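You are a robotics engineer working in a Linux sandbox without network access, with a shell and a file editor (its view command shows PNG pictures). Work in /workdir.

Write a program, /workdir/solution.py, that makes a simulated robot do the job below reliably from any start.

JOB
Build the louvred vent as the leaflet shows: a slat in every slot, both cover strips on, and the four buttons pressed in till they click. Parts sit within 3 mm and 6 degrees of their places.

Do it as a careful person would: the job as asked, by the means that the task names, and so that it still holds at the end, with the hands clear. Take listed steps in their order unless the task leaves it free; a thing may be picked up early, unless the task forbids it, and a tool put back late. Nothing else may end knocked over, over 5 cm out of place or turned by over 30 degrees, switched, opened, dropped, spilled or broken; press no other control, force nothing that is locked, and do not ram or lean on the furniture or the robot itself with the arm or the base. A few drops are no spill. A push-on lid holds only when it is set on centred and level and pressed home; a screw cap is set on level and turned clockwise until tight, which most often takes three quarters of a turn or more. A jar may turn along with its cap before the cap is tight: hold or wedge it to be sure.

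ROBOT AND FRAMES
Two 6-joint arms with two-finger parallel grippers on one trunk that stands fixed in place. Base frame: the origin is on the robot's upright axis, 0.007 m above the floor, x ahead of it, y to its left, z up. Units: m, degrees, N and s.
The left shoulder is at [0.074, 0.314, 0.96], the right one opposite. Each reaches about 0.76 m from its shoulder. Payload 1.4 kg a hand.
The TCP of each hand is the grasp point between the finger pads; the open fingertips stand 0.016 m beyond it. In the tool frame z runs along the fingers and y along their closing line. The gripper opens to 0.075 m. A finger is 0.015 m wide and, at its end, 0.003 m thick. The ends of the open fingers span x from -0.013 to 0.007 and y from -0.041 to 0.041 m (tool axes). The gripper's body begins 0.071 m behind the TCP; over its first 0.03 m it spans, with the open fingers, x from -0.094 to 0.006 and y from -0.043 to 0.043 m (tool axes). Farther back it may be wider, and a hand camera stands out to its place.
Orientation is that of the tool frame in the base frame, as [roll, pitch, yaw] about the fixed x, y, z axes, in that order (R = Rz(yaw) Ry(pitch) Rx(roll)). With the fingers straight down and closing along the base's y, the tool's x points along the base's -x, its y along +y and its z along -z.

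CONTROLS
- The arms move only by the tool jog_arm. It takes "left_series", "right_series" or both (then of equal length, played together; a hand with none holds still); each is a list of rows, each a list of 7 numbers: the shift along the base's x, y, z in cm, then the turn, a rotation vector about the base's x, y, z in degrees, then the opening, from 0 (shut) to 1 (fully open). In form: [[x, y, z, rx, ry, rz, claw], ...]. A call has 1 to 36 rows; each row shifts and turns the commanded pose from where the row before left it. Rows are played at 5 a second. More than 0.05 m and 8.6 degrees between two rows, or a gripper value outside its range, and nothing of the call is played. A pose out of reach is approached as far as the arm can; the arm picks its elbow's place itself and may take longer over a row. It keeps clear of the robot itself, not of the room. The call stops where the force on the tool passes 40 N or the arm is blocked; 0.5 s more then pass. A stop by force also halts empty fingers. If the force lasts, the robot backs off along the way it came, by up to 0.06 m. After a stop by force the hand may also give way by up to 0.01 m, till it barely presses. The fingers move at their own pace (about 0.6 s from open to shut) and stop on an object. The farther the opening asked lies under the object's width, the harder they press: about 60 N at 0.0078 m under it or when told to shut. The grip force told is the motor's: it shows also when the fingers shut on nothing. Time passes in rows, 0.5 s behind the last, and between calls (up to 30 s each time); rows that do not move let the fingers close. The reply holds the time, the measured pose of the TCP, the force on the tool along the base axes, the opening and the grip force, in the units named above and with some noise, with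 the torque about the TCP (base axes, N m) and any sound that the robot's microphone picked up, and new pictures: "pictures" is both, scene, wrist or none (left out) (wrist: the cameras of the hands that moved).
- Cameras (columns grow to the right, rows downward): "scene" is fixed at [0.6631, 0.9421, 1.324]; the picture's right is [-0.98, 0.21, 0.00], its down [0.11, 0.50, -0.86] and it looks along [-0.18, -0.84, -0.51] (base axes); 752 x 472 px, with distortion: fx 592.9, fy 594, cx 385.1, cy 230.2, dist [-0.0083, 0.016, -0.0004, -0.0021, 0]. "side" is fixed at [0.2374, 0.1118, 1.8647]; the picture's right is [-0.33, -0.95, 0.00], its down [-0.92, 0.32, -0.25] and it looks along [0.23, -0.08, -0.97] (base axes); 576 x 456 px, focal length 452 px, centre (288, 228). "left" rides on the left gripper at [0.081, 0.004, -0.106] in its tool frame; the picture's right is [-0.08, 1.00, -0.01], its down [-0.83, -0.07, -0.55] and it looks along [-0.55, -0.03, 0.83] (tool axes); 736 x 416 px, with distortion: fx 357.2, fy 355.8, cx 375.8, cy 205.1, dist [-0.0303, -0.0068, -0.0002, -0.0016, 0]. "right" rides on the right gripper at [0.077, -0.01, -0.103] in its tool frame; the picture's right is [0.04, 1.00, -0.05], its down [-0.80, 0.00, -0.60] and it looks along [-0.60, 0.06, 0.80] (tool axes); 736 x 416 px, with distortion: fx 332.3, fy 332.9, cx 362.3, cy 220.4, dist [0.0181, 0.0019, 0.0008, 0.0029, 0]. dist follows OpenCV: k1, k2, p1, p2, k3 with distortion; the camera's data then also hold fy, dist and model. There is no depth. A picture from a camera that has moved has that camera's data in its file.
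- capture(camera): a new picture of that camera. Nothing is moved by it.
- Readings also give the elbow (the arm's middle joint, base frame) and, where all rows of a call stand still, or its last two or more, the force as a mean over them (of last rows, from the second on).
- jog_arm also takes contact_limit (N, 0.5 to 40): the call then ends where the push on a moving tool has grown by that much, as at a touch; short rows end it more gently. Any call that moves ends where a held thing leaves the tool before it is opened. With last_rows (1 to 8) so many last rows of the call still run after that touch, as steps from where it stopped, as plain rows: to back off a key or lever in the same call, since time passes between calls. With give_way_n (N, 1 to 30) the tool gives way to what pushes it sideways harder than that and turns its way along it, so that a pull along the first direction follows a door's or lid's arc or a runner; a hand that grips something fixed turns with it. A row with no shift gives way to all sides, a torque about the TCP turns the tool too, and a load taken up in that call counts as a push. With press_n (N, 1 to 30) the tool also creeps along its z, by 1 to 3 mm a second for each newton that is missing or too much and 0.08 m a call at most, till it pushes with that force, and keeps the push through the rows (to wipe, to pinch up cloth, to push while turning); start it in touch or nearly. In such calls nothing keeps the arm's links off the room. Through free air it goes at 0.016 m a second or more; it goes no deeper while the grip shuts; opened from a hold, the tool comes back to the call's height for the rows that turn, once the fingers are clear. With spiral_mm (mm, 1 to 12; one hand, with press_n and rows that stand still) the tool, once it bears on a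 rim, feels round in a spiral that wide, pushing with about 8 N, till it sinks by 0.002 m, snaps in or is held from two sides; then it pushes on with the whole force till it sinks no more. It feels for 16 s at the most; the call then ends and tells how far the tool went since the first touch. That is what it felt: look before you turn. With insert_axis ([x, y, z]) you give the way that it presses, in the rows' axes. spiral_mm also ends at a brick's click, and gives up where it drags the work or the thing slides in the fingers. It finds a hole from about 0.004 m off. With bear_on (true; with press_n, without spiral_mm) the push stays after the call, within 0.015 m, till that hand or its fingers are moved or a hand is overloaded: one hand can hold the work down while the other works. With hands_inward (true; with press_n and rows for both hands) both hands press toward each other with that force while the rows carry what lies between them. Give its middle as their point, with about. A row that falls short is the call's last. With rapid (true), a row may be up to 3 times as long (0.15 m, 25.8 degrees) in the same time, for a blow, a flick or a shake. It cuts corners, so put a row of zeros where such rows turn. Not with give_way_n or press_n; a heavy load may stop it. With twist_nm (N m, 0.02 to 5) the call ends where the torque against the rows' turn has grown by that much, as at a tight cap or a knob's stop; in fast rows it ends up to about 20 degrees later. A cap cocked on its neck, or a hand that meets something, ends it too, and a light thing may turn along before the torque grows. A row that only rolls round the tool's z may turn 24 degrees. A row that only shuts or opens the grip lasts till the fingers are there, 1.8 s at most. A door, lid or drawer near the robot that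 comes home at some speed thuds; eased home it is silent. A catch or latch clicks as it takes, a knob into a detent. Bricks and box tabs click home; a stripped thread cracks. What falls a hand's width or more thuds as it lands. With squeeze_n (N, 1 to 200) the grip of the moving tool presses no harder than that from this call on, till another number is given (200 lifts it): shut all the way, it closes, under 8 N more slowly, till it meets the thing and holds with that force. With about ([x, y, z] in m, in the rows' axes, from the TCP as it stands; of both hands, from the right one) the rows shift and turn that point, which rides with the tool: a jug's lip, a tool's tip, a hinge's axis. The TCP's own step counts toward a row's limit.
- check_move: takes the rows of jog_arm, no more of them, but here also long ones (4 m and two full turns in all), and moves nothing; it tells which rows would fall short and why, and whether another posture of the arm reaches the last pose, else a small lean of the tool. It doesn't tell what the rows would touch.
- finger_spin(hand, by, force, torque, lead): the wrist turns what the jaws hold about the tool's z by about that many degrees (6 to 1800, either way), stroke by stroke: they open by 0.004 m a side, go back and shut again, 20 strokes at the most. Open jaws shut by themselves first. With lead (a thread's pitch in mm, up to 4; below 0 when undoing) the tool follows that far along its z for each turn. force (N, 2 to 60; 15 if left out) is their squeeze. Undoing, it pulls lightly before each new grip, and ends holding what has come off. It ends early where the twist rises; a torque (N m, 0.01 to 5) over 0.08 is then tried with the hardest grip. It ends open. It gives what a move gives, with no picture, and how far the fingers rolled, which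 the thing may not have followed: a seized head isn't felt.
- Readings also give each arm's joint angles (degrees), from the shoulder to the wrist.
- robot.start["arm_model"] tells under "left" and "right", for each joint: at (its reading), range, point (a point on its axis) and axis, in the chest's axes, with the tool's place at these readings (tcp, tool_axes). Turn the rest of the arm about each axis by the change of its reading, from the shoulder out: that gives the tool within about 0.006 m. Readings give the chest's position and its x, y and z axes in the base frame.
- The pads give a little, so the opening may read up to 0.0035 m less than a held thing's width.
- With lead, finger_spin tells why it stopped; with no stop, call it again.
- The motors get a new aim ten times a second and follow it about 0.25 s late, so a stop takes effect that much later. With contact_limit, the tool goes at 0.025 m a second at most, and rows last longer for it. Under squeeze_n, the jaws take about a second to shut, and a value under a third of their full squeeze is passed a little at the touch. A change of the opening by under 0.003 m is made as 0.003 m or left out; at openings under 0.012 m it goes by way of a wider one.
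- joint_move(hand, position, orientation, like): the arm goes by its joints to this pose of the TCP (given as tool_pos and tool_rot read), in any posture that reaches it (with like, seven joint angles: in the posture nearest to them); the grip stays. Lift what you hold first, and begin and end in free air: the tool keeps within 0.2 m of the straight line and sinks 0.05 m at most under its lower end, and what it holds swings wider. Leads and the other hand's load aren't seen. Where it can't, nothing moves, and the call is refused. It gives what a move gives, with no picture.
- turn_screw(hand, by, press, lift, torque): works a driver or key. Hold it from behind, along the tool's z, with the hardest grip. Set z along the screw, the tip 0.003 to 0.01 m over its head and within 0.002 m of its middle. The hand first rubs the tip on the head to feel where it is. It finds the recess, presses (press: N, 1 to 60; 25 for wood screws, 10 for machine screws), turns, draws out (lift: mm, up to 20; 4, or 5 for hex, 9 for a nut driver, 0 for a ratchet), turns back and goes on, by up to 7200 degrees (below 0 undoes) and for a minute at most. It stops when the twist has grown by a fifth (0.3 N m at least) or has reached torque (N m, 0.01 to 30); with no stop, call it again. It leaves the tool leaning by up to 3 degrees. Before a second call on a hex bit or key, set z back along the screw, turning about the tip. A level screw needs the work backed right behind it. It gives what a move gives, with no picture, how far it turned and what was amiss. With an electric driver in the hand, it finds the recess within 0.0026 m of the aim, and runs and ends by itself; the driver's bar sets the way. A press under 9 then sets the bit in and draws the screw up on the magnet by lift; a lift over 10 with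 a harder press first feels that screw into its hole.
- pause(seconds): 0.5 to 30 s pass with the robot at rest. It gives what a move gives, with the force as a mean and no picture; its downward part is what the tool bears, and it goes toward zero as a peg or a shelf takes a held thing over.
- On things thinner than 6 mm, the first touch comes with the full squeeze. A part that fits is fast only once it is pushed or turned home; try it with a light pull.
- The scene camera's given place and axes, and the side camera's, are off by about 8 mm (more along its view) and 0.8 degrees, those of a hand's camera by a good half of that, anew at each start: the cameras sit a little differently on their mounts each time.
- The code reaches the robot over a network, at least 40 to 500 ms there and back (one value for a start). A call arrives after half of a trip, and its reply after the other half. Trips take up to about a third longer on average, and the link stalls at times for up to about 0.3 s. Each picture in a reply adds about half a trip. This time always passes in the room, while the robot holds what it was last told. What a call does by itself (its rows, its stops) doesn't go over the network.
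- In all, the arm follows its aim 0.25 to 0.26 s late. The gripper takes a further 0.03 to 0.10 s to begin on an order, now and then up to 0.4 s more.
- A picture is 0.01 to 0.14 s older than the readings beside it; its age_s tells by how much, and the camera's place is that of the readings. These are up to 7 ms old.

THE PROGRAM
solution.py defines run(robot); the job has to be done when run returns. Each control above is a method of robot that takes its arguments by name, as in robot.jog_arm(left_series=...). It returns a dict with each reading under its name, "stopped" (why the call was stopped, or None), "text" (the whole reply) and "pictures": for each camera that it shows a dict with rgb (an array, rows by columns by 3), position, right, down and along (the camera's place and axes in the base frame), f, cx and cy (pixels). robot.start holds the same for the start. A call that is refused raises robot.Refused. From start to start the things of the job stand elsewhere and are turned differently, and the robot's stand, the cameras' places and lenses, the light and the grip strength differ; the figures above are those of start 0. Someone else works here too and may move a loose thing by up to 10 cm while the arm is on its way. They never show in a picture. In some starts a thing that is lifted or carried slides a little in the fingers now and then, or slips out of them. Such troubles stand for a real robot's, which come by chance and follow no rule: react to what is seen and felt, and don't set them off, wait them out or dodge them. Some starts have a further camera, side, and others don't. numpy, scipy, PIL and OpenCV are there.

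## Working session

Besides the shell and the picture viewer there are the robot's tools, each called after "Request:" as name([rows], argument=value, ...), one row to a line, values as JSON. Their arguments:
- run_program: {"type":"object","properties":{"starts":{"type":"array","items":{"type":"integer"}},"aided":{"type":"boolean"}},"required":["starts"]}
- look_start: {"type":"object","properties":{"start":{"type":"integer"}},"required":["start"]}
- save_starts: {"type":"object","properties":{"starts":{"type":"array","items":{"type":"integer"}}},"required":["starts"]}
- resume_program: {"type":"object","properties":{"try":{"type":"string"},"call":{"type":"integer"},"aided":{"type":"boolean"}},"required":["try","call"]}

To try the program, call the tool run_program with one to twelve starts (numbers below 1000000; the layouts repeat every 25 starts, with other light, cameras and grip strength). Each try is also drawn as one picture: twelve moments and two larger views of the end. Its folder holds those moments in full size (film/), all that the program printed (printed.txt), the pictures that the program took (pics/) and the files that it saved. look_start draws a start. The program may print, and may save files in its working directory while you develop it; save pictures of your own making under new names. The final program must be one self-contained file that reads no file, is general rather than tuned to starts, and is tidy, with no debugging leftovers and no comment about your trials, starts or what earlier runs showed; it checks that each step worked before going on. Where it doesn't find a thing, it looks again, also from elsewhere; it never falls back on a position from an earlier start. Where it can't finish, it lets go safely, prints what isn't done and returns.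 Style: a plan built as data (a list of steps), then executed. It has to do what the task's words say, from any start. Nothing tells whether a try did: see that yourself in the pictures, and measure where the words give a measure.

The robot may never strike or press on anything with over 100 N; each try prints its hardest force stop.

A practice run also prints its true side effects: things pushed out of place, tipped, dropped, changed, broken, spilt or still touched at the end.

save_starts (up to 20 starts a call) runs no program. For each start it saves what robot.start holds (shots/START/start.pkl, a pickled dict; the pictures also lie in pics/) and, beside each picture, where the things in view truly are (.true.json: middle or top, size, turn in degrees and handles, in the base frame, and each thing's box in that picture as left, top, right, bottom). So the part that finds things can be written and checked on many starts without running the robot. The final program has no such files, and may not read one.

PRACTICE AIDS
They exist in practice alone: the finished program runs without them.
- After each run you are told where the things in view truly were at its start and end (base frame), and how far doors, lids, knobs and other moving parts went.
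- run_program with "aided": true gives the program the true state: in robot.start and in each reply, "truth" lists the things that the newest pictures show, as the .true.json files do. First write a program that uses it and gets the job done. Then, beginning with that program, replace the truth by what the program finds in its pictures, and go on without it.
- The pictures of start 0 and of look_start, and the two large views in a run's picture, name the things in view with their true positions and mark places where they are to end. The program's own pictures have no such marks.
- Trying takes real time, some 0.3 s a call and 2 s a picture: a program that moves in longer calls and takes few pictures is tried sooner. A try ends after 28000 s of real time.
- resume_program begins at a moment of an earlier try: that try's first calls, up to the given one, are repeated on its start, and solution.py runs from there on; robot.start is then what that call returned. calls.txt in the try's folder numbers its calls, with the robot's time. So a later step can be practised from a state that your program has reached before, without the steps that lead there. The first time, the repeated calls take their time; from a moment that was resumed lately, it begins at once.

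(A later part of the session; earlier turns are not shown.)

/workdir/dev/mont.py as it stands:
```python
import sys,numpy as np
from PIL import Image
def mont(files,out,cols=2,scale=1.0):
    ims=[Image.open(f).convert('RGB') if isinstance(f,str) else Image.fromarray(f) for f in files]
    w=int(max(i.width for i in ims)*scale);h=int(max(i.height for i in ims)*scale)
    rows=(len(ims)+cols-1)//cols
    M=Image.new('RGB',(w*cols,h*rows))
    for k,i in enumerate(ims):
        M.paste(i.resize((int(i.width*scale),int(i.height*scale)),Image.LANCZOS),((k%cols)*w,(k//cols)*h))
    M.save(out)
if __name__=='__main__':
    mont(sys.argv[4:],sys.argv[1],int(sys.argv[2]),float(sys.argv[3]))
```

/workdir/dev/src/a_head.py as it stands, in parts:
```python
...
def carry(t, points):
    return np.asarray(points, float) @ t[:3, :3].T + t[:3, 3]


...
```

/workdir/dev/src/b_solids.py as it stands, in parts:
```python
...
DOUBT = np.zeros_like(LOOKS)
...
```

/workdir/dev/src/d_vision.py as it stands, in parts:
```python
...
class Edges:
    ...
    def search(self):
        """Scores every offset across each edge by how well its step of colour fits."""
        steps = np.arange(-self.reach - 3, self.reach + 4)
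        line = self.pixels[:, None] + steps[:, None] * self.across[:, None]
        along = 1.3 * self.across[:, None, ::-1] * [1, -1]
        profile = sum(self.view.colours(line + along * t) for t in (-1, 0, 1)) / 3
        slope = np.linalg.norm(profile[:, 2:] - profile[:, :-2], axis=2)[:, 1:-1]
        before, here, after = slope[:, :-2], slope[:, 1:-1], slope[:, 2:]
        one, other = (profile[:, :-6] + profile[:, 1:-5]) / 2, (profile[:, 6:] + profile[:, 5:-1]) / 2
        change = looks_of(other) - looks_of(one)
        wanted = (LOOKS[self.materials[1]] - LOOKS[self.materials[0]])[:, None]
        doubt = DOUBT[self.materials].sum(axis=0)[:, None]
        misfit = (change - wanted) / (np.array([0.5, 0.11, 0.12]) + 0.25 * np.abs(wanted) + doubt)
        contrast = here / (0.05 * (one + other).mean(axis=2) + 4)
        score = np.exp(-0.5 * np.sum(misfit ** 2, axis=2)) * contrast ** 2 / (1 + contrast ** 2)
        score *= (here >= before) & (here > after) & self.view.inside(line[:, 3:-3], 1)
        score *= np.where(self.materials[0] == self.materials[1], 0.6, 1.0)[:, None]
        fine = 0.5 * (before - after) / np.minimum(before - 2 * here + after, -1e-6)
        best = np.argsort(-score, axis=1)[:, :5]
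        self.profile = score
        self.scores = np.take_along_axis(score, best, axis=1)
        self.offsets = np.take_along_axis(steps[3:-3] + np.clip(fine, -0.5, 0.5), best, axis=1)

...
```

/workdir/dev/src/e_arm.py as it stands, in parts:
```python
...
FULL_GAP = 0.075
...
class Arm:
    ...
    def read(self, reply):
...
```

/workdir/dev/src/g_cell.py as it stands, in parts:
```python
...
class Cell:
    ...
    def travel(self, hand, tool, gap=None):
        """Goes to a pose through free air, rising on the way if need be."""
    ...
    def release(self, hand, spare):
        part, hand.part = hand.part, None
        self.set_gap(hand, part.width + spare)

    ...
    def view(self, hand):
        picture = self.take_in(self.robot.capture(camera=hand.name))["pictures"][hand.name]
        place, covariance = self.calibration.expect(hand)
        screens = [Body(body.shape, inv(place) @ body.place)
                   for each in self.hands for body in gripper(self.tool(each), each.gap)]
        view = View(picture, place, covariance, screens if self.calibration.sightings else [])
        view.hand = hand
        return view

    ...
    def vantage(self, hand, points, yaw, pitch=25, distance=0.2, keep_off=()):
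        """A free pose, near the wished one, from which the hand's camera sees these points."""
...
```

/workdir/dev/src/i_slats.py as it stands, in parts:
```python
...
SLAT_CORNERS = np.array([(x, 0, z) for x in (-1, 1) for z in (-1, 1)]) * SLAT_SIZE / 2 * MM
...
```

```bash
cd /workdir && cat dev/src/h_survey.py dev/src/i_slats.py dev/src/z_plan.py dev/hook.py dev/lib.py dev/build.py; cat dev/cfg.txt
```

```text
# ---------------------------------------------------------------- finding the jig

def outward(hand):
    return 1 if hand.name == "left" else -1


def go_by_readings(cell, hand, tool):
    joints, _ = hand.solve(tool, hand.posture_toward(tool[:3, 3]), 3 * DEG)
    hand.claw = 0.0 if hand.part else 1.0
    cell.send(hand, hand.rows_to(joints, 0.8) + hand.still())
    if hand.adrift:
        cell.anchor(hand)


def park(cell, hand):
    """Draws a hand back, high and to its own side."""
    tool = pose((0.3, 0.4 * outward(hand), 0.98), pointing(0, 8))
    if any(sighting[0] is hand for sighting in cell.calibration.sightings):
        cell.travel(hand, inv(cell.calibration.jig) @ tool)
    else:
        go_by_readings(cell, hand, tool)


def sight_jig(cell, hand):
    """Finds the jig in an overview, knowing nothing of its place."""
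    side = outward(hand)
    for x, y, yaw in ((0.37, 0.17, -10), (0.36, 0.08, 0), (0.35, 0.24, -25), (0.4, 0.0, -15)):
        go_by_readings(cell, hand, pose((x, y * side, 0.97), pointing(yaw * side, 5)))
        view = cell.view(hand)
        view.screens = gripper(inv(hand.camera_on_tool()), hand.gap)
        view.place = told = cell.calibration.jig @ view.place
        view.covariance, found = spread(15, 3), []
        for guess in guess_jig(view):
            view.place = inv(guess) @ told
            fit = best_fit([view], cell.bodies(), (32, 24, 8, 4), 2)
            found.append((fit.support()[1] * min(1, fit.support()[0] / 600), view.place, fit.uncertainty(view)))
        support, place, covariance = max(found, key=lambda entry: entry[0])
        if support > 0.47:
            cell.calibration.add(hand, place, covariance)
            return
    raise Setback(f"the {hand.name} camera doesn't show the jig")


def survey(cell):
    """Finds the jig with each hand, then looks at it from several sides to learn the arms' errors."""
    for hand in (cell.right, cell.left):
        side = outward(hand)
        park(cell, cell.other(hand))
        sight_jig(cell, hand)
        for y, yaw, pitch, distance in ((0.12, -15, 10, 0.3), (0.03, -60, 20, 0.27), (0.02, -90, 30, 0.22),
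                                        (0.24, 15, 15, 0.24), (0.15, 0, 30, 0.22)):
            cell.travel(hand, cell.vantage(hand, [(0, y * side, 0.05)], yaw * side, pitch, distance))
            cell.look([hand])


# ---------------------------------------------------------------- slats
# A slat's own axes: x along it, y through its faces, z toward the edge by which it is held.

FLIP = pose(rotation=rot(X * np.pi))
SLAT_CORNERS = np.array([(x, 0, z) for x in (-1, 1) for z in (-1, 1)]) * SLAT_SIZE / 2 * MM


def edge_grasp(lean, along, depth=16):
    """The tool's pose on a slat held by its long edge, leaning along it."""
    turn = pointing(0, lean)
    return pose((np.array([along, 0, SLAT_SIZE[2] / 2 - depth]) - turn @ FINGERTIP) * MM, turn)


def between_pads(grip):
    """A held slat's pose on the tool, once the pads have centred and squared it."""
    normal = grip[:3, 1] * np.sign(grip[1, 1])
    touch = FINGERTIP * MM
    touch = touch - normal * ((touch - grip[:3, 3]) @ normal)
    turn = rot(np.cross(normal, Y))
    return pose(touch * [1, 0, 1]) @ pose(rotation=turn) @ pose(-touch) @ grip


def slat_doubt(slat, slide=3.0, turn=2.5):
    return spread(np.array([slide, 1.2, slide]), np.array([1.2, turn, 0.8]), slat.place[:3, :3])


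def first_that_fits(cell, hand, grasps, places):
    """The first grasp with which the hand reaches all these places of a part."""
    for grasp in grasps:
        if cell.reaches(hand, *(place @ grasp for place in places)):
            return grasp
    raise Setback(f"the {hand.name} hand cannot reach the part's place")


def fetch_slat(cell):
    """The left hand lifts the next slat out of the rack."""
    hand = cell.left
    slat = next(slat for slat in cell.slats if slat.known and slat.seat is None)
    above = pose(Z * 0.045)
    grasp = first_that_fits(cell, hand, [edge_grasp(lean, -20) for lean in (22, 28, 34, 40)],
                            [slat.place, above @ slat.place])
    cell.travel(hand, above @ slat.place @ grasp, gap=0.024)
    fit = cell.look([hand], {slat: spread(np.array([3, 0.7, 0.5]), 0.7)})
    if fit.support(slat)[1] < 0.25:
        slat.known = False
        raise Setback("a slat is not where it was")
    tool = slat.place @ grasp
    cell.lead(hand, pose(Z * 0.025) @ tool, tool, pace=0.3)
    cell.settle(hand, tool, 1.8 * MM, tries=3)
    if not cell.grip(hand, slat):
        cell.shift(hand, Z * 0.045)
        raise Setback("the fingers missed the slat")
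    hand.grip = between_pads(hand.grip)
    cell.shift(hand, Z * 0.02, Z * 0.03)


def hand_over(cell, slot):
    """The right hand takes the slat from the left, in the air, by its other long edge."""
    giver, taker, slat = cell.left, cell.right, cell.left.part
    grasp = first_that_fits(cell, taker, [edge_grasp(lean, -8) for lean in (22, 27, 32, 37, 42)],
                            [slot @ pose(Z * up) for up in (0.015, 0.075)])
    middle = carry(inv(cell.calibration.jig), (0.5, 0.0, 0.0)) * [1, 1, 0] + Z * 0.15
    meeting = pose(middle, rot(-X * np.pi / 2))
    back = pose(Z * 0.04)
    cell.travel(taker, meeting @ FLIP @ back @ back @ grasp, gap=0.06)
    cell.travel(giver, meeting @ inv(giver.grip))
    cell.lead(taker, slat.place @ FLIP @ back @ grasp, pace=0.4)
    fit = cell.look([taker], {slat: slat_doubt(slat)}, tries=5)
    if fit.support(slat)[1] < 0.25:
        raise Setback("the slat in the left hand was not made out")
    tool = slat.place @ FLIP @ grasp
    taker.claw = 0.03 / FULL_GAP
    cell.lead(taker, tool, pace=0.3)
    cell.settle(taker, tool, 1.5 * MM, tries=3)
    if not cell.grip(taker, slat):
        cell.lead(taker, slat.place @ FLIP @ back @ grasp, pace=0.4)
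        raise Setback("the right hand missed the slat")
    taker.grip = between_pads(taker.grip @ FLIP)
    cell.release(giver, 0.03)
    cell.shift(giver, Y * 0.05, pace=0.6)


def slat_stage(cell, slot, far_up, along, off_wall, tilt, push=None):
    """The right tool's pose with the slat's far lower corner so far (mm) from its home, and a push there."""
    corner = SLAT_CORNERS[2]
    place = slot @ pose(corner + np.array([along, off_wall, far_up]) * MM, rot(Y * tilt * DEG)) @ pose(-corner)
    tool = place @ inv(cell.right.grip)
    return tool if push is None else (tool, slot[:3, :3] @ push, carry(cell.right.grip, corner))


def insert_slat(cell, slot, stop):
    """Dips the far corner into its slot, slides it against the slot's end, then swings the near end in."""
    hand, slat = cell.right, cell.right.part
    cell.travel(hand, slat_stage(cell, slot, 62, -2.3, 14, 3))
    marks = carry(slat.place, SLAT_CORNERS)
    cell.travel(cell.left, cell.vantage(cell.left, marks, -80, 28, 0.21), gap=FULL_GAP)
    fit = cell.look(cell.hands, {slat: slat_doubt(slat)}, tries=5)
    if fit.support(slat)[1] < 0.3:
        raise Setback("the slat in the right hand was not made out")
    ends = carry(hand.grip, SLAT_CORNERS[[0, 2]])
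    hover = slat_stage(cell, slot, 50.5, -2.3, 5.2, 3)
    cell.lead(hand, hover)
    cell.settle(hand, hover, 1.1 * MM, ends, (1, 0.7, 0.5))
    cell.lead(hand, slat_stage(cell, slot, 43, -2.3, -0.6, 3), slat_stage(cell, slot, 41, 1.5, -0.8, 3, (1.2, 0, 0)),
              slat_stage(cell, slot, 35, 1.0, -0.8, 1.5, (1.2, 0, 0)), slat_stage(cell, slot, stop, 0.5, -0.3, 0.3), pace=0.08)
    for attempt in range(4):
        heights = carry(inv(slot) @ slat.place, SLAT_CORNERS[[0, 2]])[:, 2] / MM + SLAT_SIZE[2] / 2
        if heights.max() < stop + 4:
            cell.relax(hand)
            cell.release(hand, 0.008)
            cell.shift(hand, -SLOT_DOWN * 0.025, Z * 0.03)
            return
        sway = (-1) ** attempt
        cell.lead(hand, slat_stage(cell, slot, heights[1] - 2, 0, 0, 0, (1.5 * sway, 0.5 * sway, -1.5)),
                  slat_stage(cell, slot, stop, 0, 0, 0), pace=0.08)
    cell.shift(hand, -SLOT_DOWN * 0.012, Z * 0.015)
    raise Setback("the slat did not enter its slot")


def fit_slat(cell, index):
    slot = SLOT_PLACES[index]
    if not cell.right.part:
        if not cell.left.part:
            fetch_slat(cell)
        hand_over(cell, slot)
    slat = cell.right.part
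    insert_slat(cell, slot, 30 if index == 0 else 18)
    slat.seat = slot
    slat.place = slot.copy()
    fit = cell.look([cell.left], {slat: spread(np.array([0.5, 0.5, 12]), np.array([1, 1, 0.3]), slot[:3, :3])}, tries=6)


# ---------------------------------------------------------------- the plan

PLAN = [("find the jig", survey, ())] + [(f"slat {k + 1}", fit_slat, (k,)) for k in range(7)]


def carry_out(cell, plan):
    for name, action, arguments in plan:
        for _ in range(3):
            try:
                action(cell, *arguments)
                break
            except (Setback, cell.robot.Refused) as trouble:
                print(f"{name}: {trouble}")
        else:
            print("not done:", name)
            return


def run(robot):
    carry_out(Cell(robot), PLAN)

# ======== DEV HOOK ========
import pickle,os,sys,time,traceback,copy
np.set_printoptions(suppress=True,linewidth=200,precision=2)
def show(t): return np.r_[t[:3]*1000,t[3:]/DEG].round(2)
DEV=dict(n=0,calls=0,t=0,truth=None,log=open('dev.txt','w'))
def dlog(*a): print('[%d %.0fs]'%(DEV['calls'],DEV['t']),*a,file=DEV['log'],flush=True)
def draw(view,bodies,scale=1.0,gamma=.75):
    im=cv2.resize((255*np.clip(view.image/230,0,1)**gamma).astype('u1'),None,fx=scale,fy=scale,interpolation=cv2.INTER_CUBIC)
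    e=Edges(view,bodies,3)
    if e.count:
        w=e.compare(bodies,1.0)[0]
        for p,x,o in zip(e.pixels,w,e.owner):
            cv2.circle(im,tuple(np.rint(((p+.5)*scale-.5)*8).astype(int)),6,((0,255,0) if o<2 else (0,255,255)) if x>.4 else (255,0,255),-1,cv2.LINE_AA,3)
    return im
class Spy:
    def __init__(s,r): s.r=r;s.start=r.start;s.Refused=r.Refused
    def __getattr__(s,k):
        f=getattr(s.r,k)
        def g(**a):
            try: r=f(**a)
            except s.Refused as e: dlog('REFUSED',k,e);raise
            DEV['calls']+=1;DEV['t']=r.get('time_s',DEV['t'])
            if r.get('truth'): DEV['truth']=r['truth']
            extra=[l for l in r['text'].split('\n') if not l.startswith(('left_','right_','chest','time','left joints','right joints','truth'))]
            if extra and k!='capture': dlog(k,extra)
            return r
        return g
def state_of(cell):
    return dict(hands=[{k:(cell.parts.index(v) if k=='part' and v else v) for k,v in h.__dict__.items()} for h in cell.hands],
      cal={k:v for k,v in cell.calibration.__dict__.items() if k not in('hands','sightings')},
      sight=[(cell.hands.index(s[0]),)+s[1:] for s in cell.calibration.sightings],
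      parts=[{k:v for k,v in p.__dict__.items() if k!='shape'} for p in cell.parts],
      rest={k:v for k,v in cell.__dict__.items() if k not in('robot','hands','left','right','calibration','fixtures','slats','strips','buttons','parts')},calls=DEV['calls'])
def restore(cell,s):
    for h,d in zip(cell.hands,s['hands']):
        h.__dict__.update(d);h.part=None if d['part'] is None else cell.parts[d['part']]
    cell.calibration.__dict__.update(s['cal']);cell.calibration.sightings=[(cell.hands[x[0]],)+x[1:] for x in s['sight']]
    for p,d in zip(cell.parts,s['parts']): p.__dict__.update(d)
    cell.__dict__.update(s['rest'])
_measure=Cell.measure
def measure(self,views,doubts=None,*a,**k):
    os.makedirs('o',exist_ok=True)
    before=[v.place for v in views];pb={p:p.place for p in doubts or {}};n0=len(self.calibration.sightings)
    DEV['n']+=1;n=DEV['n']
    if SAVE: pickle.dump(dict(state=state_of(self),views=[dict(hand=v.hand.name,picture=v.picture) for v in views],doubts={self.parts.index(p):c for p,c in (doubts or {}).items()}),open('o/%03d.pkl'%n,'wb'))
    fit=_measure(self,views,doubts,*a,**k)
    for v,b in zip(views,before):
        c,s=fit.support(None,v);dlog(' look',n,v.hand.name,c,round(s,2),show(offset(v.place,b)))
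        cv2.imwrite('o/%03d%s.jpg'%(n,v.hand.name[0]),draw(v,fit.bodies)[...,::-1],[1,88])
    for p,b in pb.items():
        if p in fit.free: dlog('   ',p.name,[(fit.support(p,v)[0],round(float(fit.support(p,v)[1]),2)) for v in views],'moved',show(offset(inv(b)@p.place,np.eye(4))),'sd',show(np.sqrt(np.diag(fit.uncertainty(p))))[:3])
    return fit
Cell.measure=measure
_vinit=View.__init__
def vinit(self,picture,*a,**k): _vinit(self,picture,*a,**k);self.picture=picture
View.__init__=vinit
_lead=Cell.lead
def lead(self,hand,*stages,**k):
    r=_lead(self,hand,*stages,**k);g=stages[-1][0] if isinstance(stages[-1],tuple) else stages[-1]
    dlog(' lead',hand.name[0],sys._getframe(1).f_code.co_name,'err',show(offset(self.tool(hand),g)).round(1),'F',hand.force.round(1),'gap',round(hand.gap*1000,1));return r
Cell.lead=lead
_grip=Cell.grip
def grip_(self,hand,part,*a,**k):
    r=_grip(self,hand,part,*a,**k);dlog(' grip',hand.name,r,round(hand.gap*1000,1));return r
Cell.grip=grip_
SAVE=True
def run(robot):
    cfg=eval(open('/workdir/dev/cfg.txt').read());robot=Spy(robot);plan=list(PLAN);t0=time.process_time()
    if 'arm_model' not in robot.start or cfg.get('resume'):
        now=robot.start;robot.start=pickle.load(open(cfg['resume']+'/start.pkl','rb'))
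        cell=Cell(robot);s=pickle.load(open(cfg['resume']+'/cp%d.pkl'%cfg['step'],'rb'));restore(cell,s);DEV['calls']=s['calls']
        cell.take_in(now);first=cfg['step']
    else: cell=Cell(robot);first=0
    pickle.dump(robot.start,open('start.pkl','wb'))
    def wrap(i,name,action):
        def f(cell,*a):
            if not os.path.exists('cp%d.pkl'%i): pickle.dump(state_of(cell),open('cp%d.pkl'%i,'wb'))
            dlog('STEP',i,name)
            try: return action(cell,*a)
            except Exception as e: dlog('TROUBLE',repr(e));raise
        return f
    plan=[(n,wrap(i,n,f),a) for i,(n,f,a) in enumerate(plan)][first:cfg.get('until',99)]
    try: carry_out(cell,plan)
    finally:
        pickle.dump(state_of(cell),open('cp%d.pkl'%(first+len(plan)),'wb'));dlog('END cpu',time.process_time()-t0)
import sys,pickle,glob,json,time,os
sys.path.insert(0,'/workdir/dev')
import build
open('/tmp/sol_%d.py'%os.getpid(),'w').write(build.text())
exec(compile(build.text(),'/tmp/sol_%d.py'%os.getpid(),'exec'))
from mont import mont
from PIL import Image
np.set_printoptions(suppress=True,linewidth=200,precision=2)
def tool_of(r,h): return pose(r[h+'_tool_pos'],Rotation.from_euler('xyz',r[h+'_tool_rot'],degrees=True).as_matrix())
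def show(t): return np.r_[t[:3]*1000,t[3:]/DEG].round(2)
def draw(view,bodies,scale=1.5,screens=True,dots=True,gamma=.75):
    im=cv2.resize((255*np.clip(view.image/230,0,1)**gamma).astype('u1'),None,fx=scale,fy=scale,interpolation=cv2.INTER_CUBIC)
    if screens and view.screens:
        g=np.stack(np.meshgrid(np.arange(0,view.size[0],5),np.arange(0,view.size[1],5)),-1).reshape(-1,2)
        m=view.trace([],view.rays(g))[1]
        for p in g[m==ROBOT]: im[int(p[1]*scale),int(p[0]*scale)]=(0,200,255)
    e=Edges(view,bodies,3)
    if e.count and dots:
        w=e.compare(bodies,1.0)[0]
        for p,x in zip(e.pixels,w):
            cv2.circle(im,tuple(np.rint(((p+.5)*scale-.5)*8).astype(int)),7,(0,255,0) if x>.4 else (255,0,255),-1,cv2.LINE_AA,3)
    return im
def things_of(st):
    tr=[t for f in sorted(glob.glob(f'/workdir/shots/{st}/pics/*.true.json')) for t in json.load(open(f))['things']]
    return list({(t['name'],tuple(t['centre'])):t for t in tr}.values())
def jig_from(tr):
    sl=[t for t in tr if 'slat' in t['name']];bt=[t for t in tr if 'button' in t['name']]
    if len(sl)<7 or len(bt)<4: return None
    a=np.mean([t['centre'] for t in sl],0);b=np.mean([t['centre'] for t in bt],0)
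    yaw=np.arctan2(-(a-b)[0],(a-b)[1])-np.arctan2(-10,630.5)
    return pose(a-rot(Z*yaw)@[0,.2782,.0268],rot(Z*yaw))
import glob,sys
def text(extra=None):
    t=''.join(open(f).read() for f in sorted(glob.glob('/workdir/dev/src/*.py')))
    if extra:
        for e in extra: t+='\n'+open(e).read()
    return t
if __name__=='__main__':
    open('/workdir/solution.py','w').write(text(sys.argv[1:]))
dict(until=3)
```

View /workdir/start0/pics/000_scene.png

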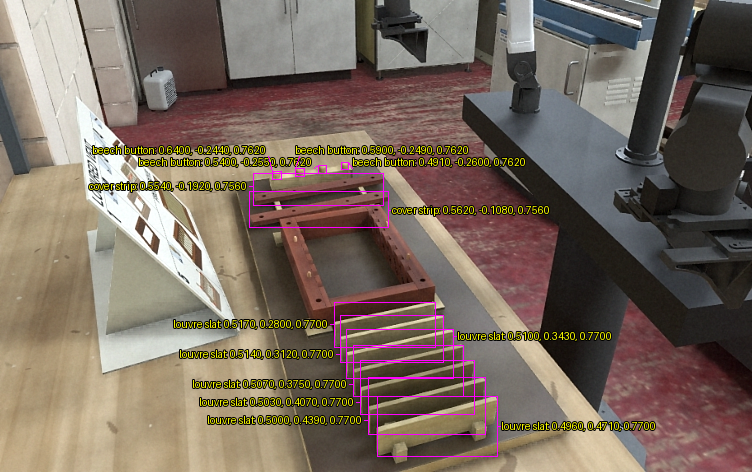

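```bash
cd /workdir && sed -i 's/picture = self.take_in(self.robot.capture(camera=hand.name))\["pictures"\]\[hand.name\]/picture = self.robot.capture(camera=hand.name)["pictures"][hand.name]/' dev/src/g_cell.py && grep -n "capture" dev/src/*.py && python3 dev/build.py dev/hook.py; cat runs/009_start5/dev.txt; cat runs/009_start5/calls.txt | cut -c1-200; ls runs/009_start5
```

```text
dev/src/g_cell.py:189:        picture = self.robot.capture(camera=hand.name)["pictures"][hand.name]
[0 0s] STEP 0 find the jig
[5 7s] TROUBLE KeyError('left_tool_rot')
[5 7s] END cpu 0.1284231600000001
1 1.9 s jog_arm
2 2.8 s joint_move
3 6.4 s jog_arm
4 7.3 s joint_move
5 7.4 s capture
calls.txt
cp0.pkl
cp3.pkl
dev.txt
film
film.png
pics
printed.txt
solution.py
start.pkl
```

Request:
run_program(starts=[5], aided=true)

```text
start 5: the program ran to its end; ended at 169 s after 77 calls; force stops 0; side effects: none; picture: runs/010_start5/film.png
truly, at the start (base frame, m): louvre slat middle [0.565, 0.356, 0.78], turned 90.0 degrees; louvre slat middle [0.565, 0.324, 0.78], turned 90.0 degrees; louvre slat middle [0.565, 0.292, 0.78], turned 90.0 degrees; louvre slat middle [0.565, 0.26, 0.78], turned 90.0 degrees; louvre slat middle [0.565, 0.228, 0.78], turned 90.0 degrees; louvre slat middle [0.565, 0.196, 0.78], turned 90.0 degrees; louvre slat middle [0.565, 0.164, 0.78], turned 90.0 degrees; cover strip middle [0.542, -0.225, 0.766], turned -167.0 degrees; cover strip middle [0.566, -0.294, 0.766], turned -173.0 degrees; beech button middle [0.48, -0.37, 0.772], turned -174.0 degrees; beech button middle [0.53, -0.37, 0.772], turned -72.0 degrees; beech button middle [0.58, -0.37, 0.772], turned 54.0 degrees; beech button middle [0.63, -0.37, 0.772], turned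 19.0 degrees
truly, at the end (base frame, m): louvre slat middle [0.565, 0.356, 0.78], turned 90.0 degrees; louvre slat middle [0.565, 0.324, 0.78], turned 90.0 degrees; louvre slat middle [0.565, 0.292, 0.78], turned 90.0 degrees; louvre slat middle [0.565, 0.26, 0.78], turned 90.0 degrees; louvre slat middle [0.565, 0.228, 0.78], turned 90.0 degrees; louvre slat middle [0.565, -0.082, 0.775], turned -90.0 degrees; louvre slat middle [0.566, -0.114, 0.775], turned -90.0 degrees; cover strip middle [0.542, -0.225, 0.766], turned -167.0 degrees; cover strip middle [0.566, -0.294, 0.766], turned -173.0 degrees; beech button middle [0.48, -0.37, 0.772], turned -174.0 degrees; beech button middle [0.53, -0.37, 0.772], turned -72.0 degrees; beech button middle [0.58, -0.37, 0.772], turned 54.0 degrees; beech button middle [0.63, -0.37, 0.772], turned 19.0 degrees; louvre frame middle [0.565, -0.018, 0.778], turned -90.0 degrees; louvre jig board middle [0.555, -0.018, 0.754], turned -90.0 degrees; louvre leaflet middle [0.884, -0.11, 0.866], turned -97.0 degrees
```

```bash
cd /workdir && cat runs/010_start5/dev.txt | cut -c1-220; cat runs/010_start5/printed.txt
```

```text
[0 0s] STEP 0 find the jig
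[7 12s]  look 1 right 1565 0.6 [ 0.09 -0.59  1.2  -0.12 -0.01  0.1 ]
[9 15s]  look 2 right 1023 0.61 [-0.71 -0.59 -0.32 -0.22  0.09 -0.12]
[11 18s]  look 3 right 1004 0.58 [-1.    0.79 -0.25 -0.22  0.34  0.22]
[13 24s]  look 4 right 921 0.61 [ 0.79  0.26  1.18  0.13 -0.32 -0.15]
[15 26s]  look 5 right 983 0.56 [ 0.16  0.09 -0.79 -0.07  0.14  0.02]
[20 38s]  look 6 left 1531 0.51 [-0.04 -0.15 -0.8  -0.01 -0.06 -0.16]
[22 41s]  look 7 left 880 0.61 [-0.59  1.24 -0.27 -0.16  0.03  0.02]
[24 44s]  look 8 left 1048 0.61 [-0.03  0.35  0.04 -0.21  0.1  -0.08]
[26 50s]  look 9 left 1596 0.49 [-0.22  0.22  0.37 -0.11 -0.06  0.  ]
[28 52s]  look 10 left 1466 0.43 [-0.38 -0.24 -0.43 -0.03  0.1  -0.16]
[28 52s] STEP 1 slat 1
[30 54s]  look 11 left 1638 0.44 [ 0.52  0.16  0.07 -0.05 -0.04 -0.1 ]
[30 54s]     slat [(113, 0.56)] moved [-0.33 -0.02 -0.03  0.34  0.1   0.04] sd [0.74 0.17 0.48]
[31 57s]  lead l fetch_slat err [-0.6  0.3 -1.3  0.   0.1  0. ] F [0.1 0.1 0.9] gap 23.8
[32 58s]  grip left True 6.1
[33 61s]  lead l shift err [-0.5 -0.2 -3.   0.1  0.4  0. ] F [ 0.6 -0.2 -1.3] gap 6.1
[36 77s]  lead r hand_over err [-1.4 -0.4 -1.   0.2 -0.   0.3] F [-1.3  0.2 -0.1] gap 60.0
[37 77s]  look 12 right 829 0.54 [-0.22 -1.8  -0.85 -0.14  0.04  0.28]
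[37 77s]     slat [(101, 0.76)] moved [-0.32  1.55 -0.52  0.53 -1.32  0.26] sd [1.81 1.69 0.45]
[38 79s]  lead r hand_over err [-1.4 -0.6 -1.3 -0.1  0.4  0.2] F [-0.3 -0.1  0.5] gap 29.9
[39 80s]  lead r settle err [ 0.2 -0.5 -0.4 -0.1 -0.  -0.1] F [-0.3  0.  -0.5] gap 29.9
[40 81s]  grip right True 5.8
[42 84s]  lead l shift err [-0.1 -0.4 -1.1  0.   0.2  0.2] F [ 0.4 -0.7 -1.1] gap 36.0
[46 96s]  look 13 left 410 0.42 [ 0.2   0.79 -0.88  0.2   0.08  0.04]
[46 96s]  look 13 right 1044 0.56 [ 0.19 -0.15 -0.23 -0.23 -0.13 -0.08]
[46 96s]     slat [(144, 0.44), (128, 0.68)] moved [ 1.61 -0.58 -2.17  0.03 -1.38 -0.74] sd [0.34 0.25 0.2 ]
[47 98s]  lead r insert_slat err [-1.5 -0.8 -2.4 -0.2  0.4  0.1] F [-1.   0.4  0.5] gap 5.8
[48 99s]  lead r settle err [-0.1 -0.5 -1.2 -0.2 -0.  -0. ] F [-0.6  0.7 -0.7] gap 5.8
[49 106s]  lead r insert_slat err [ 0.1 -0.1  0.4  0.4  0.  -0.2] F [1.4 0.  0.7] gap 5.8
[52 110s]  lead r shift err [-1.1  1.2 -3.5 -0.3  0.1  0.1] F [ 0.7 -0.9 -0.9] gap 13.9
[53 110s]  look 14 left 484 0.48 [-0.32  0.96 -1.08  0.19  0.05  0.06]
[53 110s]     slat [(58, 0.46)] moved [ 0.    0.    0.18 -0.    0.09 -0.  ] sd [0.5  0.46 0.31]
[53 110s] STEP 2 slat 2
[55 115s]  look 15 left 1645 0.46 [ 0.3   0.21  0.14 -0.07 -0.05 -0.11]
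[55 115s]     slat [(118, 0.54)] moved [-0.21 -0.16 -0.02 -0.    0.02 -0.03] sd [0.76 0.18 0.49]
[56 119s]  lead l fetch_slat err [-0.5 -0.7  0.9  0.   0.2 -0.1] F [0.  1.1 0.3] gap 24.1
[57 120s]  grip left True 6.1
[58 122s]  lead l shift err [-2.4  0.1 -1.5  0.   0.5 -0. ] F [ 2.3 -0.1 -2. ] gap 6.1
[61 136s]  lead r hand_over err [-1.8  0.2 -0.7 -0.1  0.1 -0.1] F [-0.6 -0.5  0.2] gap 60.0
[62 136s]  look 16 right 867 0.52 [-0.19 -0.06 -0.83  0.07 -0.13 -0.  ]
[62 136s]     slat [(101, 0.77)] moved [-0.26  1.45 -2.12  0.57 -0.67  0.34] sd [1.63 1.66 0.45]
[63 138s]  lead r hand_over err [-1.   0.3 -0.  -0.  -0.1  0.1] F [-1.2 -1.3  0.9] gap 29.9
[64 139s]  grip right True 6.1
[66 142s]  lead l shift err [-0.6 -1.7 -1.2  0.   0.2 -0. ] F [ 1.2  0.2 -0.6] gap 36.0
[70 153s]  look 17 left 363 0.52 [-0.03  0.03  0.54 -0.04 -0.11  0.03]
[70 153s]  look 17 right 1255 0.53 [-0.2   0.14 -0.37 -0.15 -0.01  0.03]
[70 153s]     slat [(120, 0.53), (128, 0.65)] moved [-0.85 -0.27 -3.84  0.09 -1.26 -0.68] sd [0.32 0.24 0.2 ]
[71 155s]  lead r insert_slat err [-0.8 -1.1 -3.1 -0.2  0.4 -0.1] F [-2.2 -0.6  0.8] gap 5.8
[72 157s]  lead r settle err [-0.4 -0.7 -1.4 -0.2 -0.1 -0.1] F [4.  0.1 0.4] gap 5.8
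[73 164s]  lead r insert_slat err [-0.2  1.5 -1.2  0.3  0.3 -0. ] F [0.6 0.2 0.4] gap 5.8
[76 169s]  lead r shift err [-0.8  2.9 -2.4 -0.1  0.2  0.4] F [-0.8  0.  -0.9] gap 13.9
[77 169s]  look 18 left 489 0.51 [-0.2   0.1   0.3  -0.05 -0.11  0.06]
[77 169s]     slat [(9, 0.66)] moved [-0.   -0.    0.14  0.    0.17 -0.  ] sd [0.5 0.5 0.4]
[77 169s] END cpu 16.174779142
```

View /workdir/runs/010_start5/film.png

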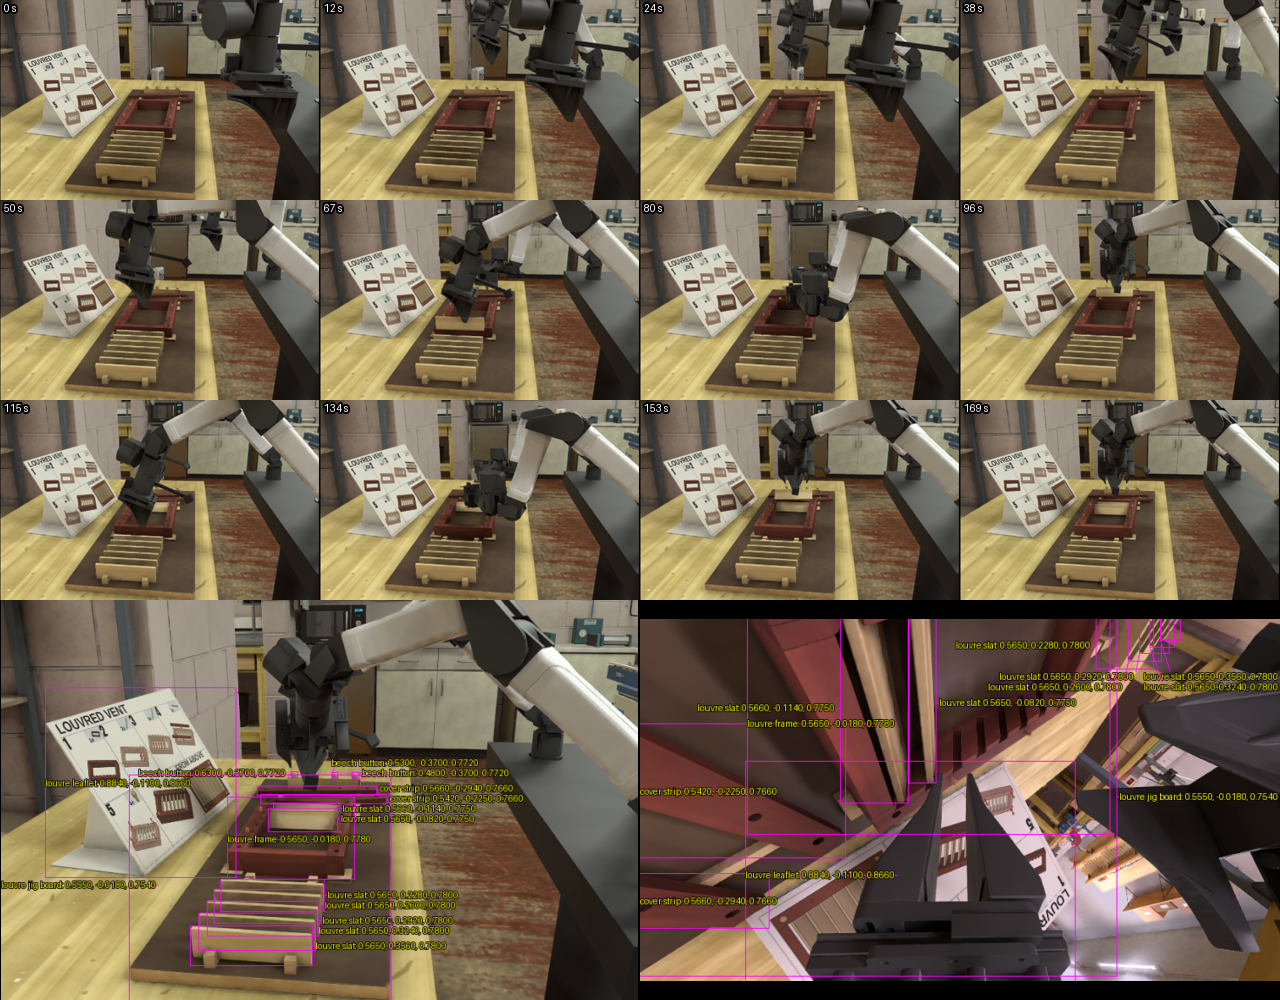

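```bash
cd /workdir
python3 dev/mont.py /tmp/m.png 2 0.9 runs/010_start5/o/{011l,012r,013l,013r,014l,018l}.jpg
```

```text
(no output)
```

View /tmp/m.png

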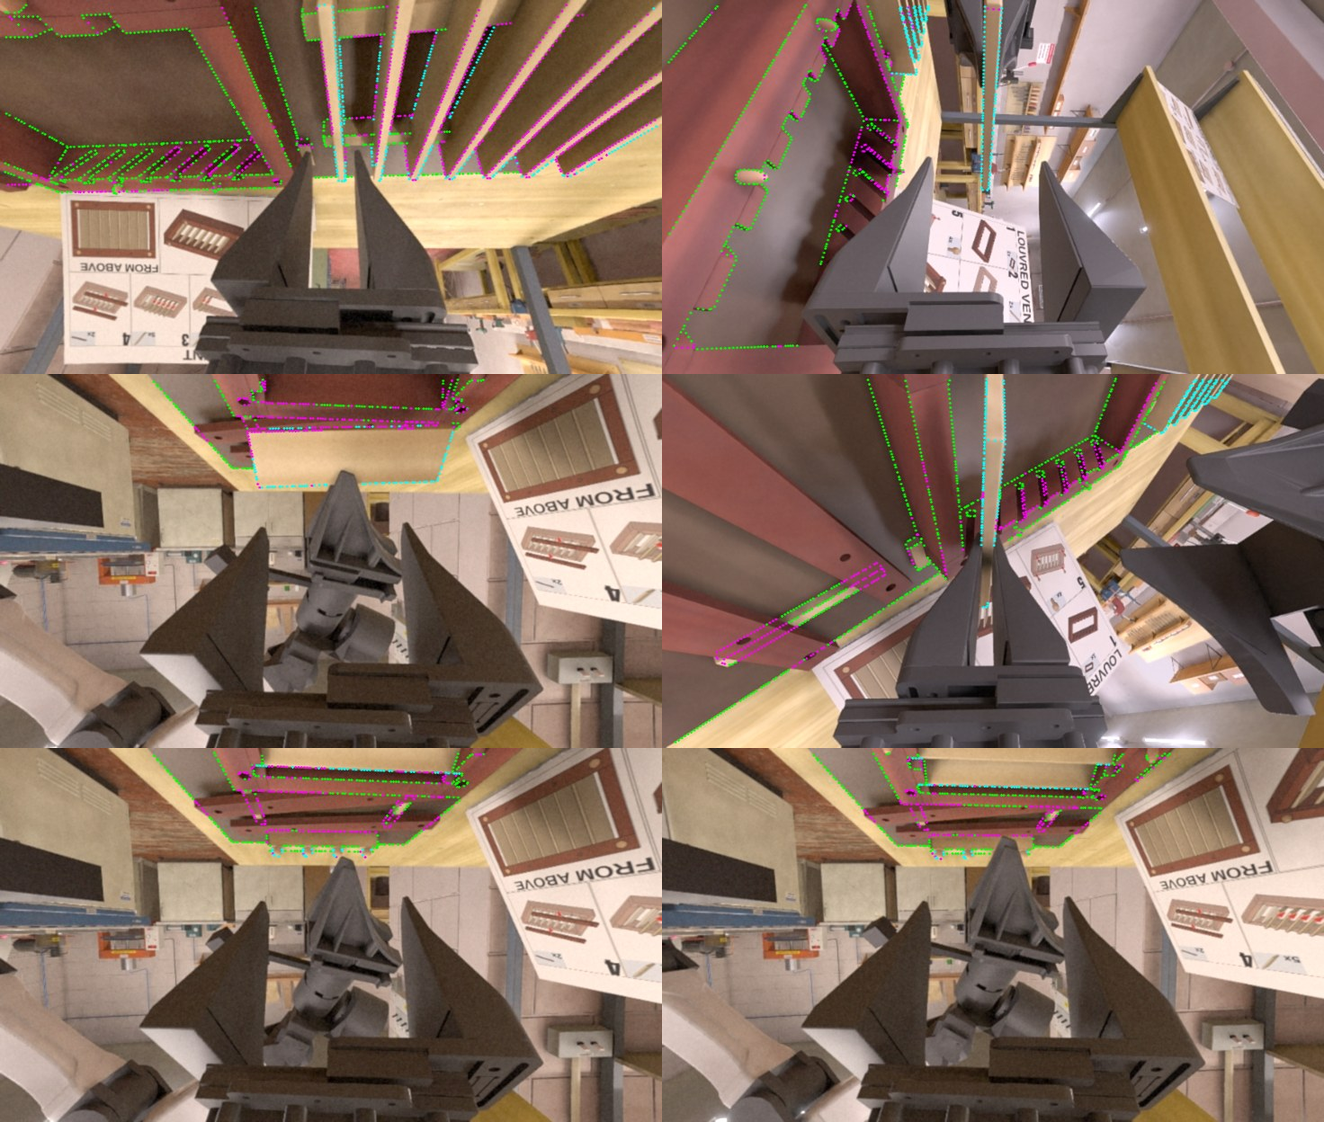

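```bash
cd /workdir && python3 - <<'E'
import re
p='dev/src/i_slats.py';s=open(p).read()
s=s.replace("""    marks = carry(slat.place, SLAT_CORNERS)
    cell.travel(cell.left, cell.vantage(cell.left, marks, -80, 28, 0.21), gap=FULL_GAP)""","""    marks = np.r_[carry(slat.place, SLAT_CORNERS), carry(slot, SLAT_CORNERS[[1, 3, 1, 3]] + [0, 0.02, 0.01])]
    cell.travel(cell.left, cell.vantage(cell.left, marks, -70, 15, 0.22), gap=FULL_GAP)""")
open(p,'w').write(s)
p='dev/src/d_vision.py';s=open(p).read()
s=s.replace("""        doubt = DOUBT[self.materials].sum(axis=0)[:, None]
""","""        alike = self.materials[0] == self.materials[1]
        doubt = (DOUBT[self.materials].sum(axis=0) + np.outer(alike, [0.5, 0, 0]))[:, None]
""").replace("score *= np.where(self.materials[0] == self.materials[1], 0.6, 1.0)[:, None]","score *= np.where(alike, 0.6, 1.0)[:, None]")
open(p,'w').write(s)
E
echo "dict(until=8)" > dev/cfg.txt; python3 dev/build.py dev/hook.py
```

```text
(no output)
```

Request:
run_program(starts=[5], aided=true)

```text
start 5: the program ran to its end; ended at 501 s after 222 calls; force stops 0; side effects: none; picture: runs/011_start5/film.png
truly, at the start (base frame, m): louvre slat middle [0.565, 0.356, 0.78], turned 90.0 degrees; louvre slat middle [0.565, 0.324, 0.78], turned 90.0 degrees; louvre slat middle [0.565, 0.292, 0.78], turned 90.0 degrees; louvre slat middle [0.565, 0.26, 0.78], turned 90.0 degrees; louvre slat middle [0.565, 0.228, 0.78], turned 90.0 degrees; louvre slat middle [0.565, 0.196, 0.78], turned 90.0 degrees; louvre slat middle [0.565, 0.164, 0.78], turned 90.0 degrees; cover strip middle [0.542, -0.225, 0.766], turned -167.0 degrees; cover strip middle [0.566, -0.294, 0.766], turned -173.0 degrees; beech button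 middle [0.48, -0.37, 0.772], turned -174.0 degrees; beech button middle [0.53, -0.37, 0.772], turned -72.0 degrees; beech button middle [0.58, -0.37, 0.772], turned 54.0 degrees; beech button middle [0.63, -0.37, 0.772], turned 19.0 degrees
truly, at the end (base frame, m): louvre slat middle [0.565, 0.078, 0.775], turned -90.0 degrees; louvre slat middle [0.565, 0.046, 0.775], turned -90.0 degrees; louvre slat middle [0.566, 0.014, 0.775], turned -90.0 degrees; louvre slat middle [0.566, -0.018, 0.775], turned -90.0 degrees; louvre slat middle [0.566, -0.05, 0.775], turned -90.0 degrees; louvre slat middle [0.566, -0.082, 0.775], turned -90.0 degrees; louvre slat middle [0.566, -0.114, 0.775], turned -90.0 degrees; cover strip middle [0.542, -0.225, 0.766], turned -167.0 degrees; cover strip middle [0.566, -0.294, 0.766], turned -173.0 degrees; beech button middle [0.48, -0.37, 0.772], turned -174.0 degrees; beech button middle [0.53, -0.37, 0.772], turned -72.0 degrees; beech button middle [0.58, -0.37, 0.772], turned 54.0 degrees; beech button middle [0.63, -0.37, 0.772], turned 19.0 degrees; louvre frame middle [0.566, -0.018, 0.778], turned -90.0 degrees; louvre jig board middle [0.555, -0.018, 0.754], turned -90.0 degrees; louvre leaflet middle [0.884, -0.11, 0.866], turned -97.0 degrees
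```

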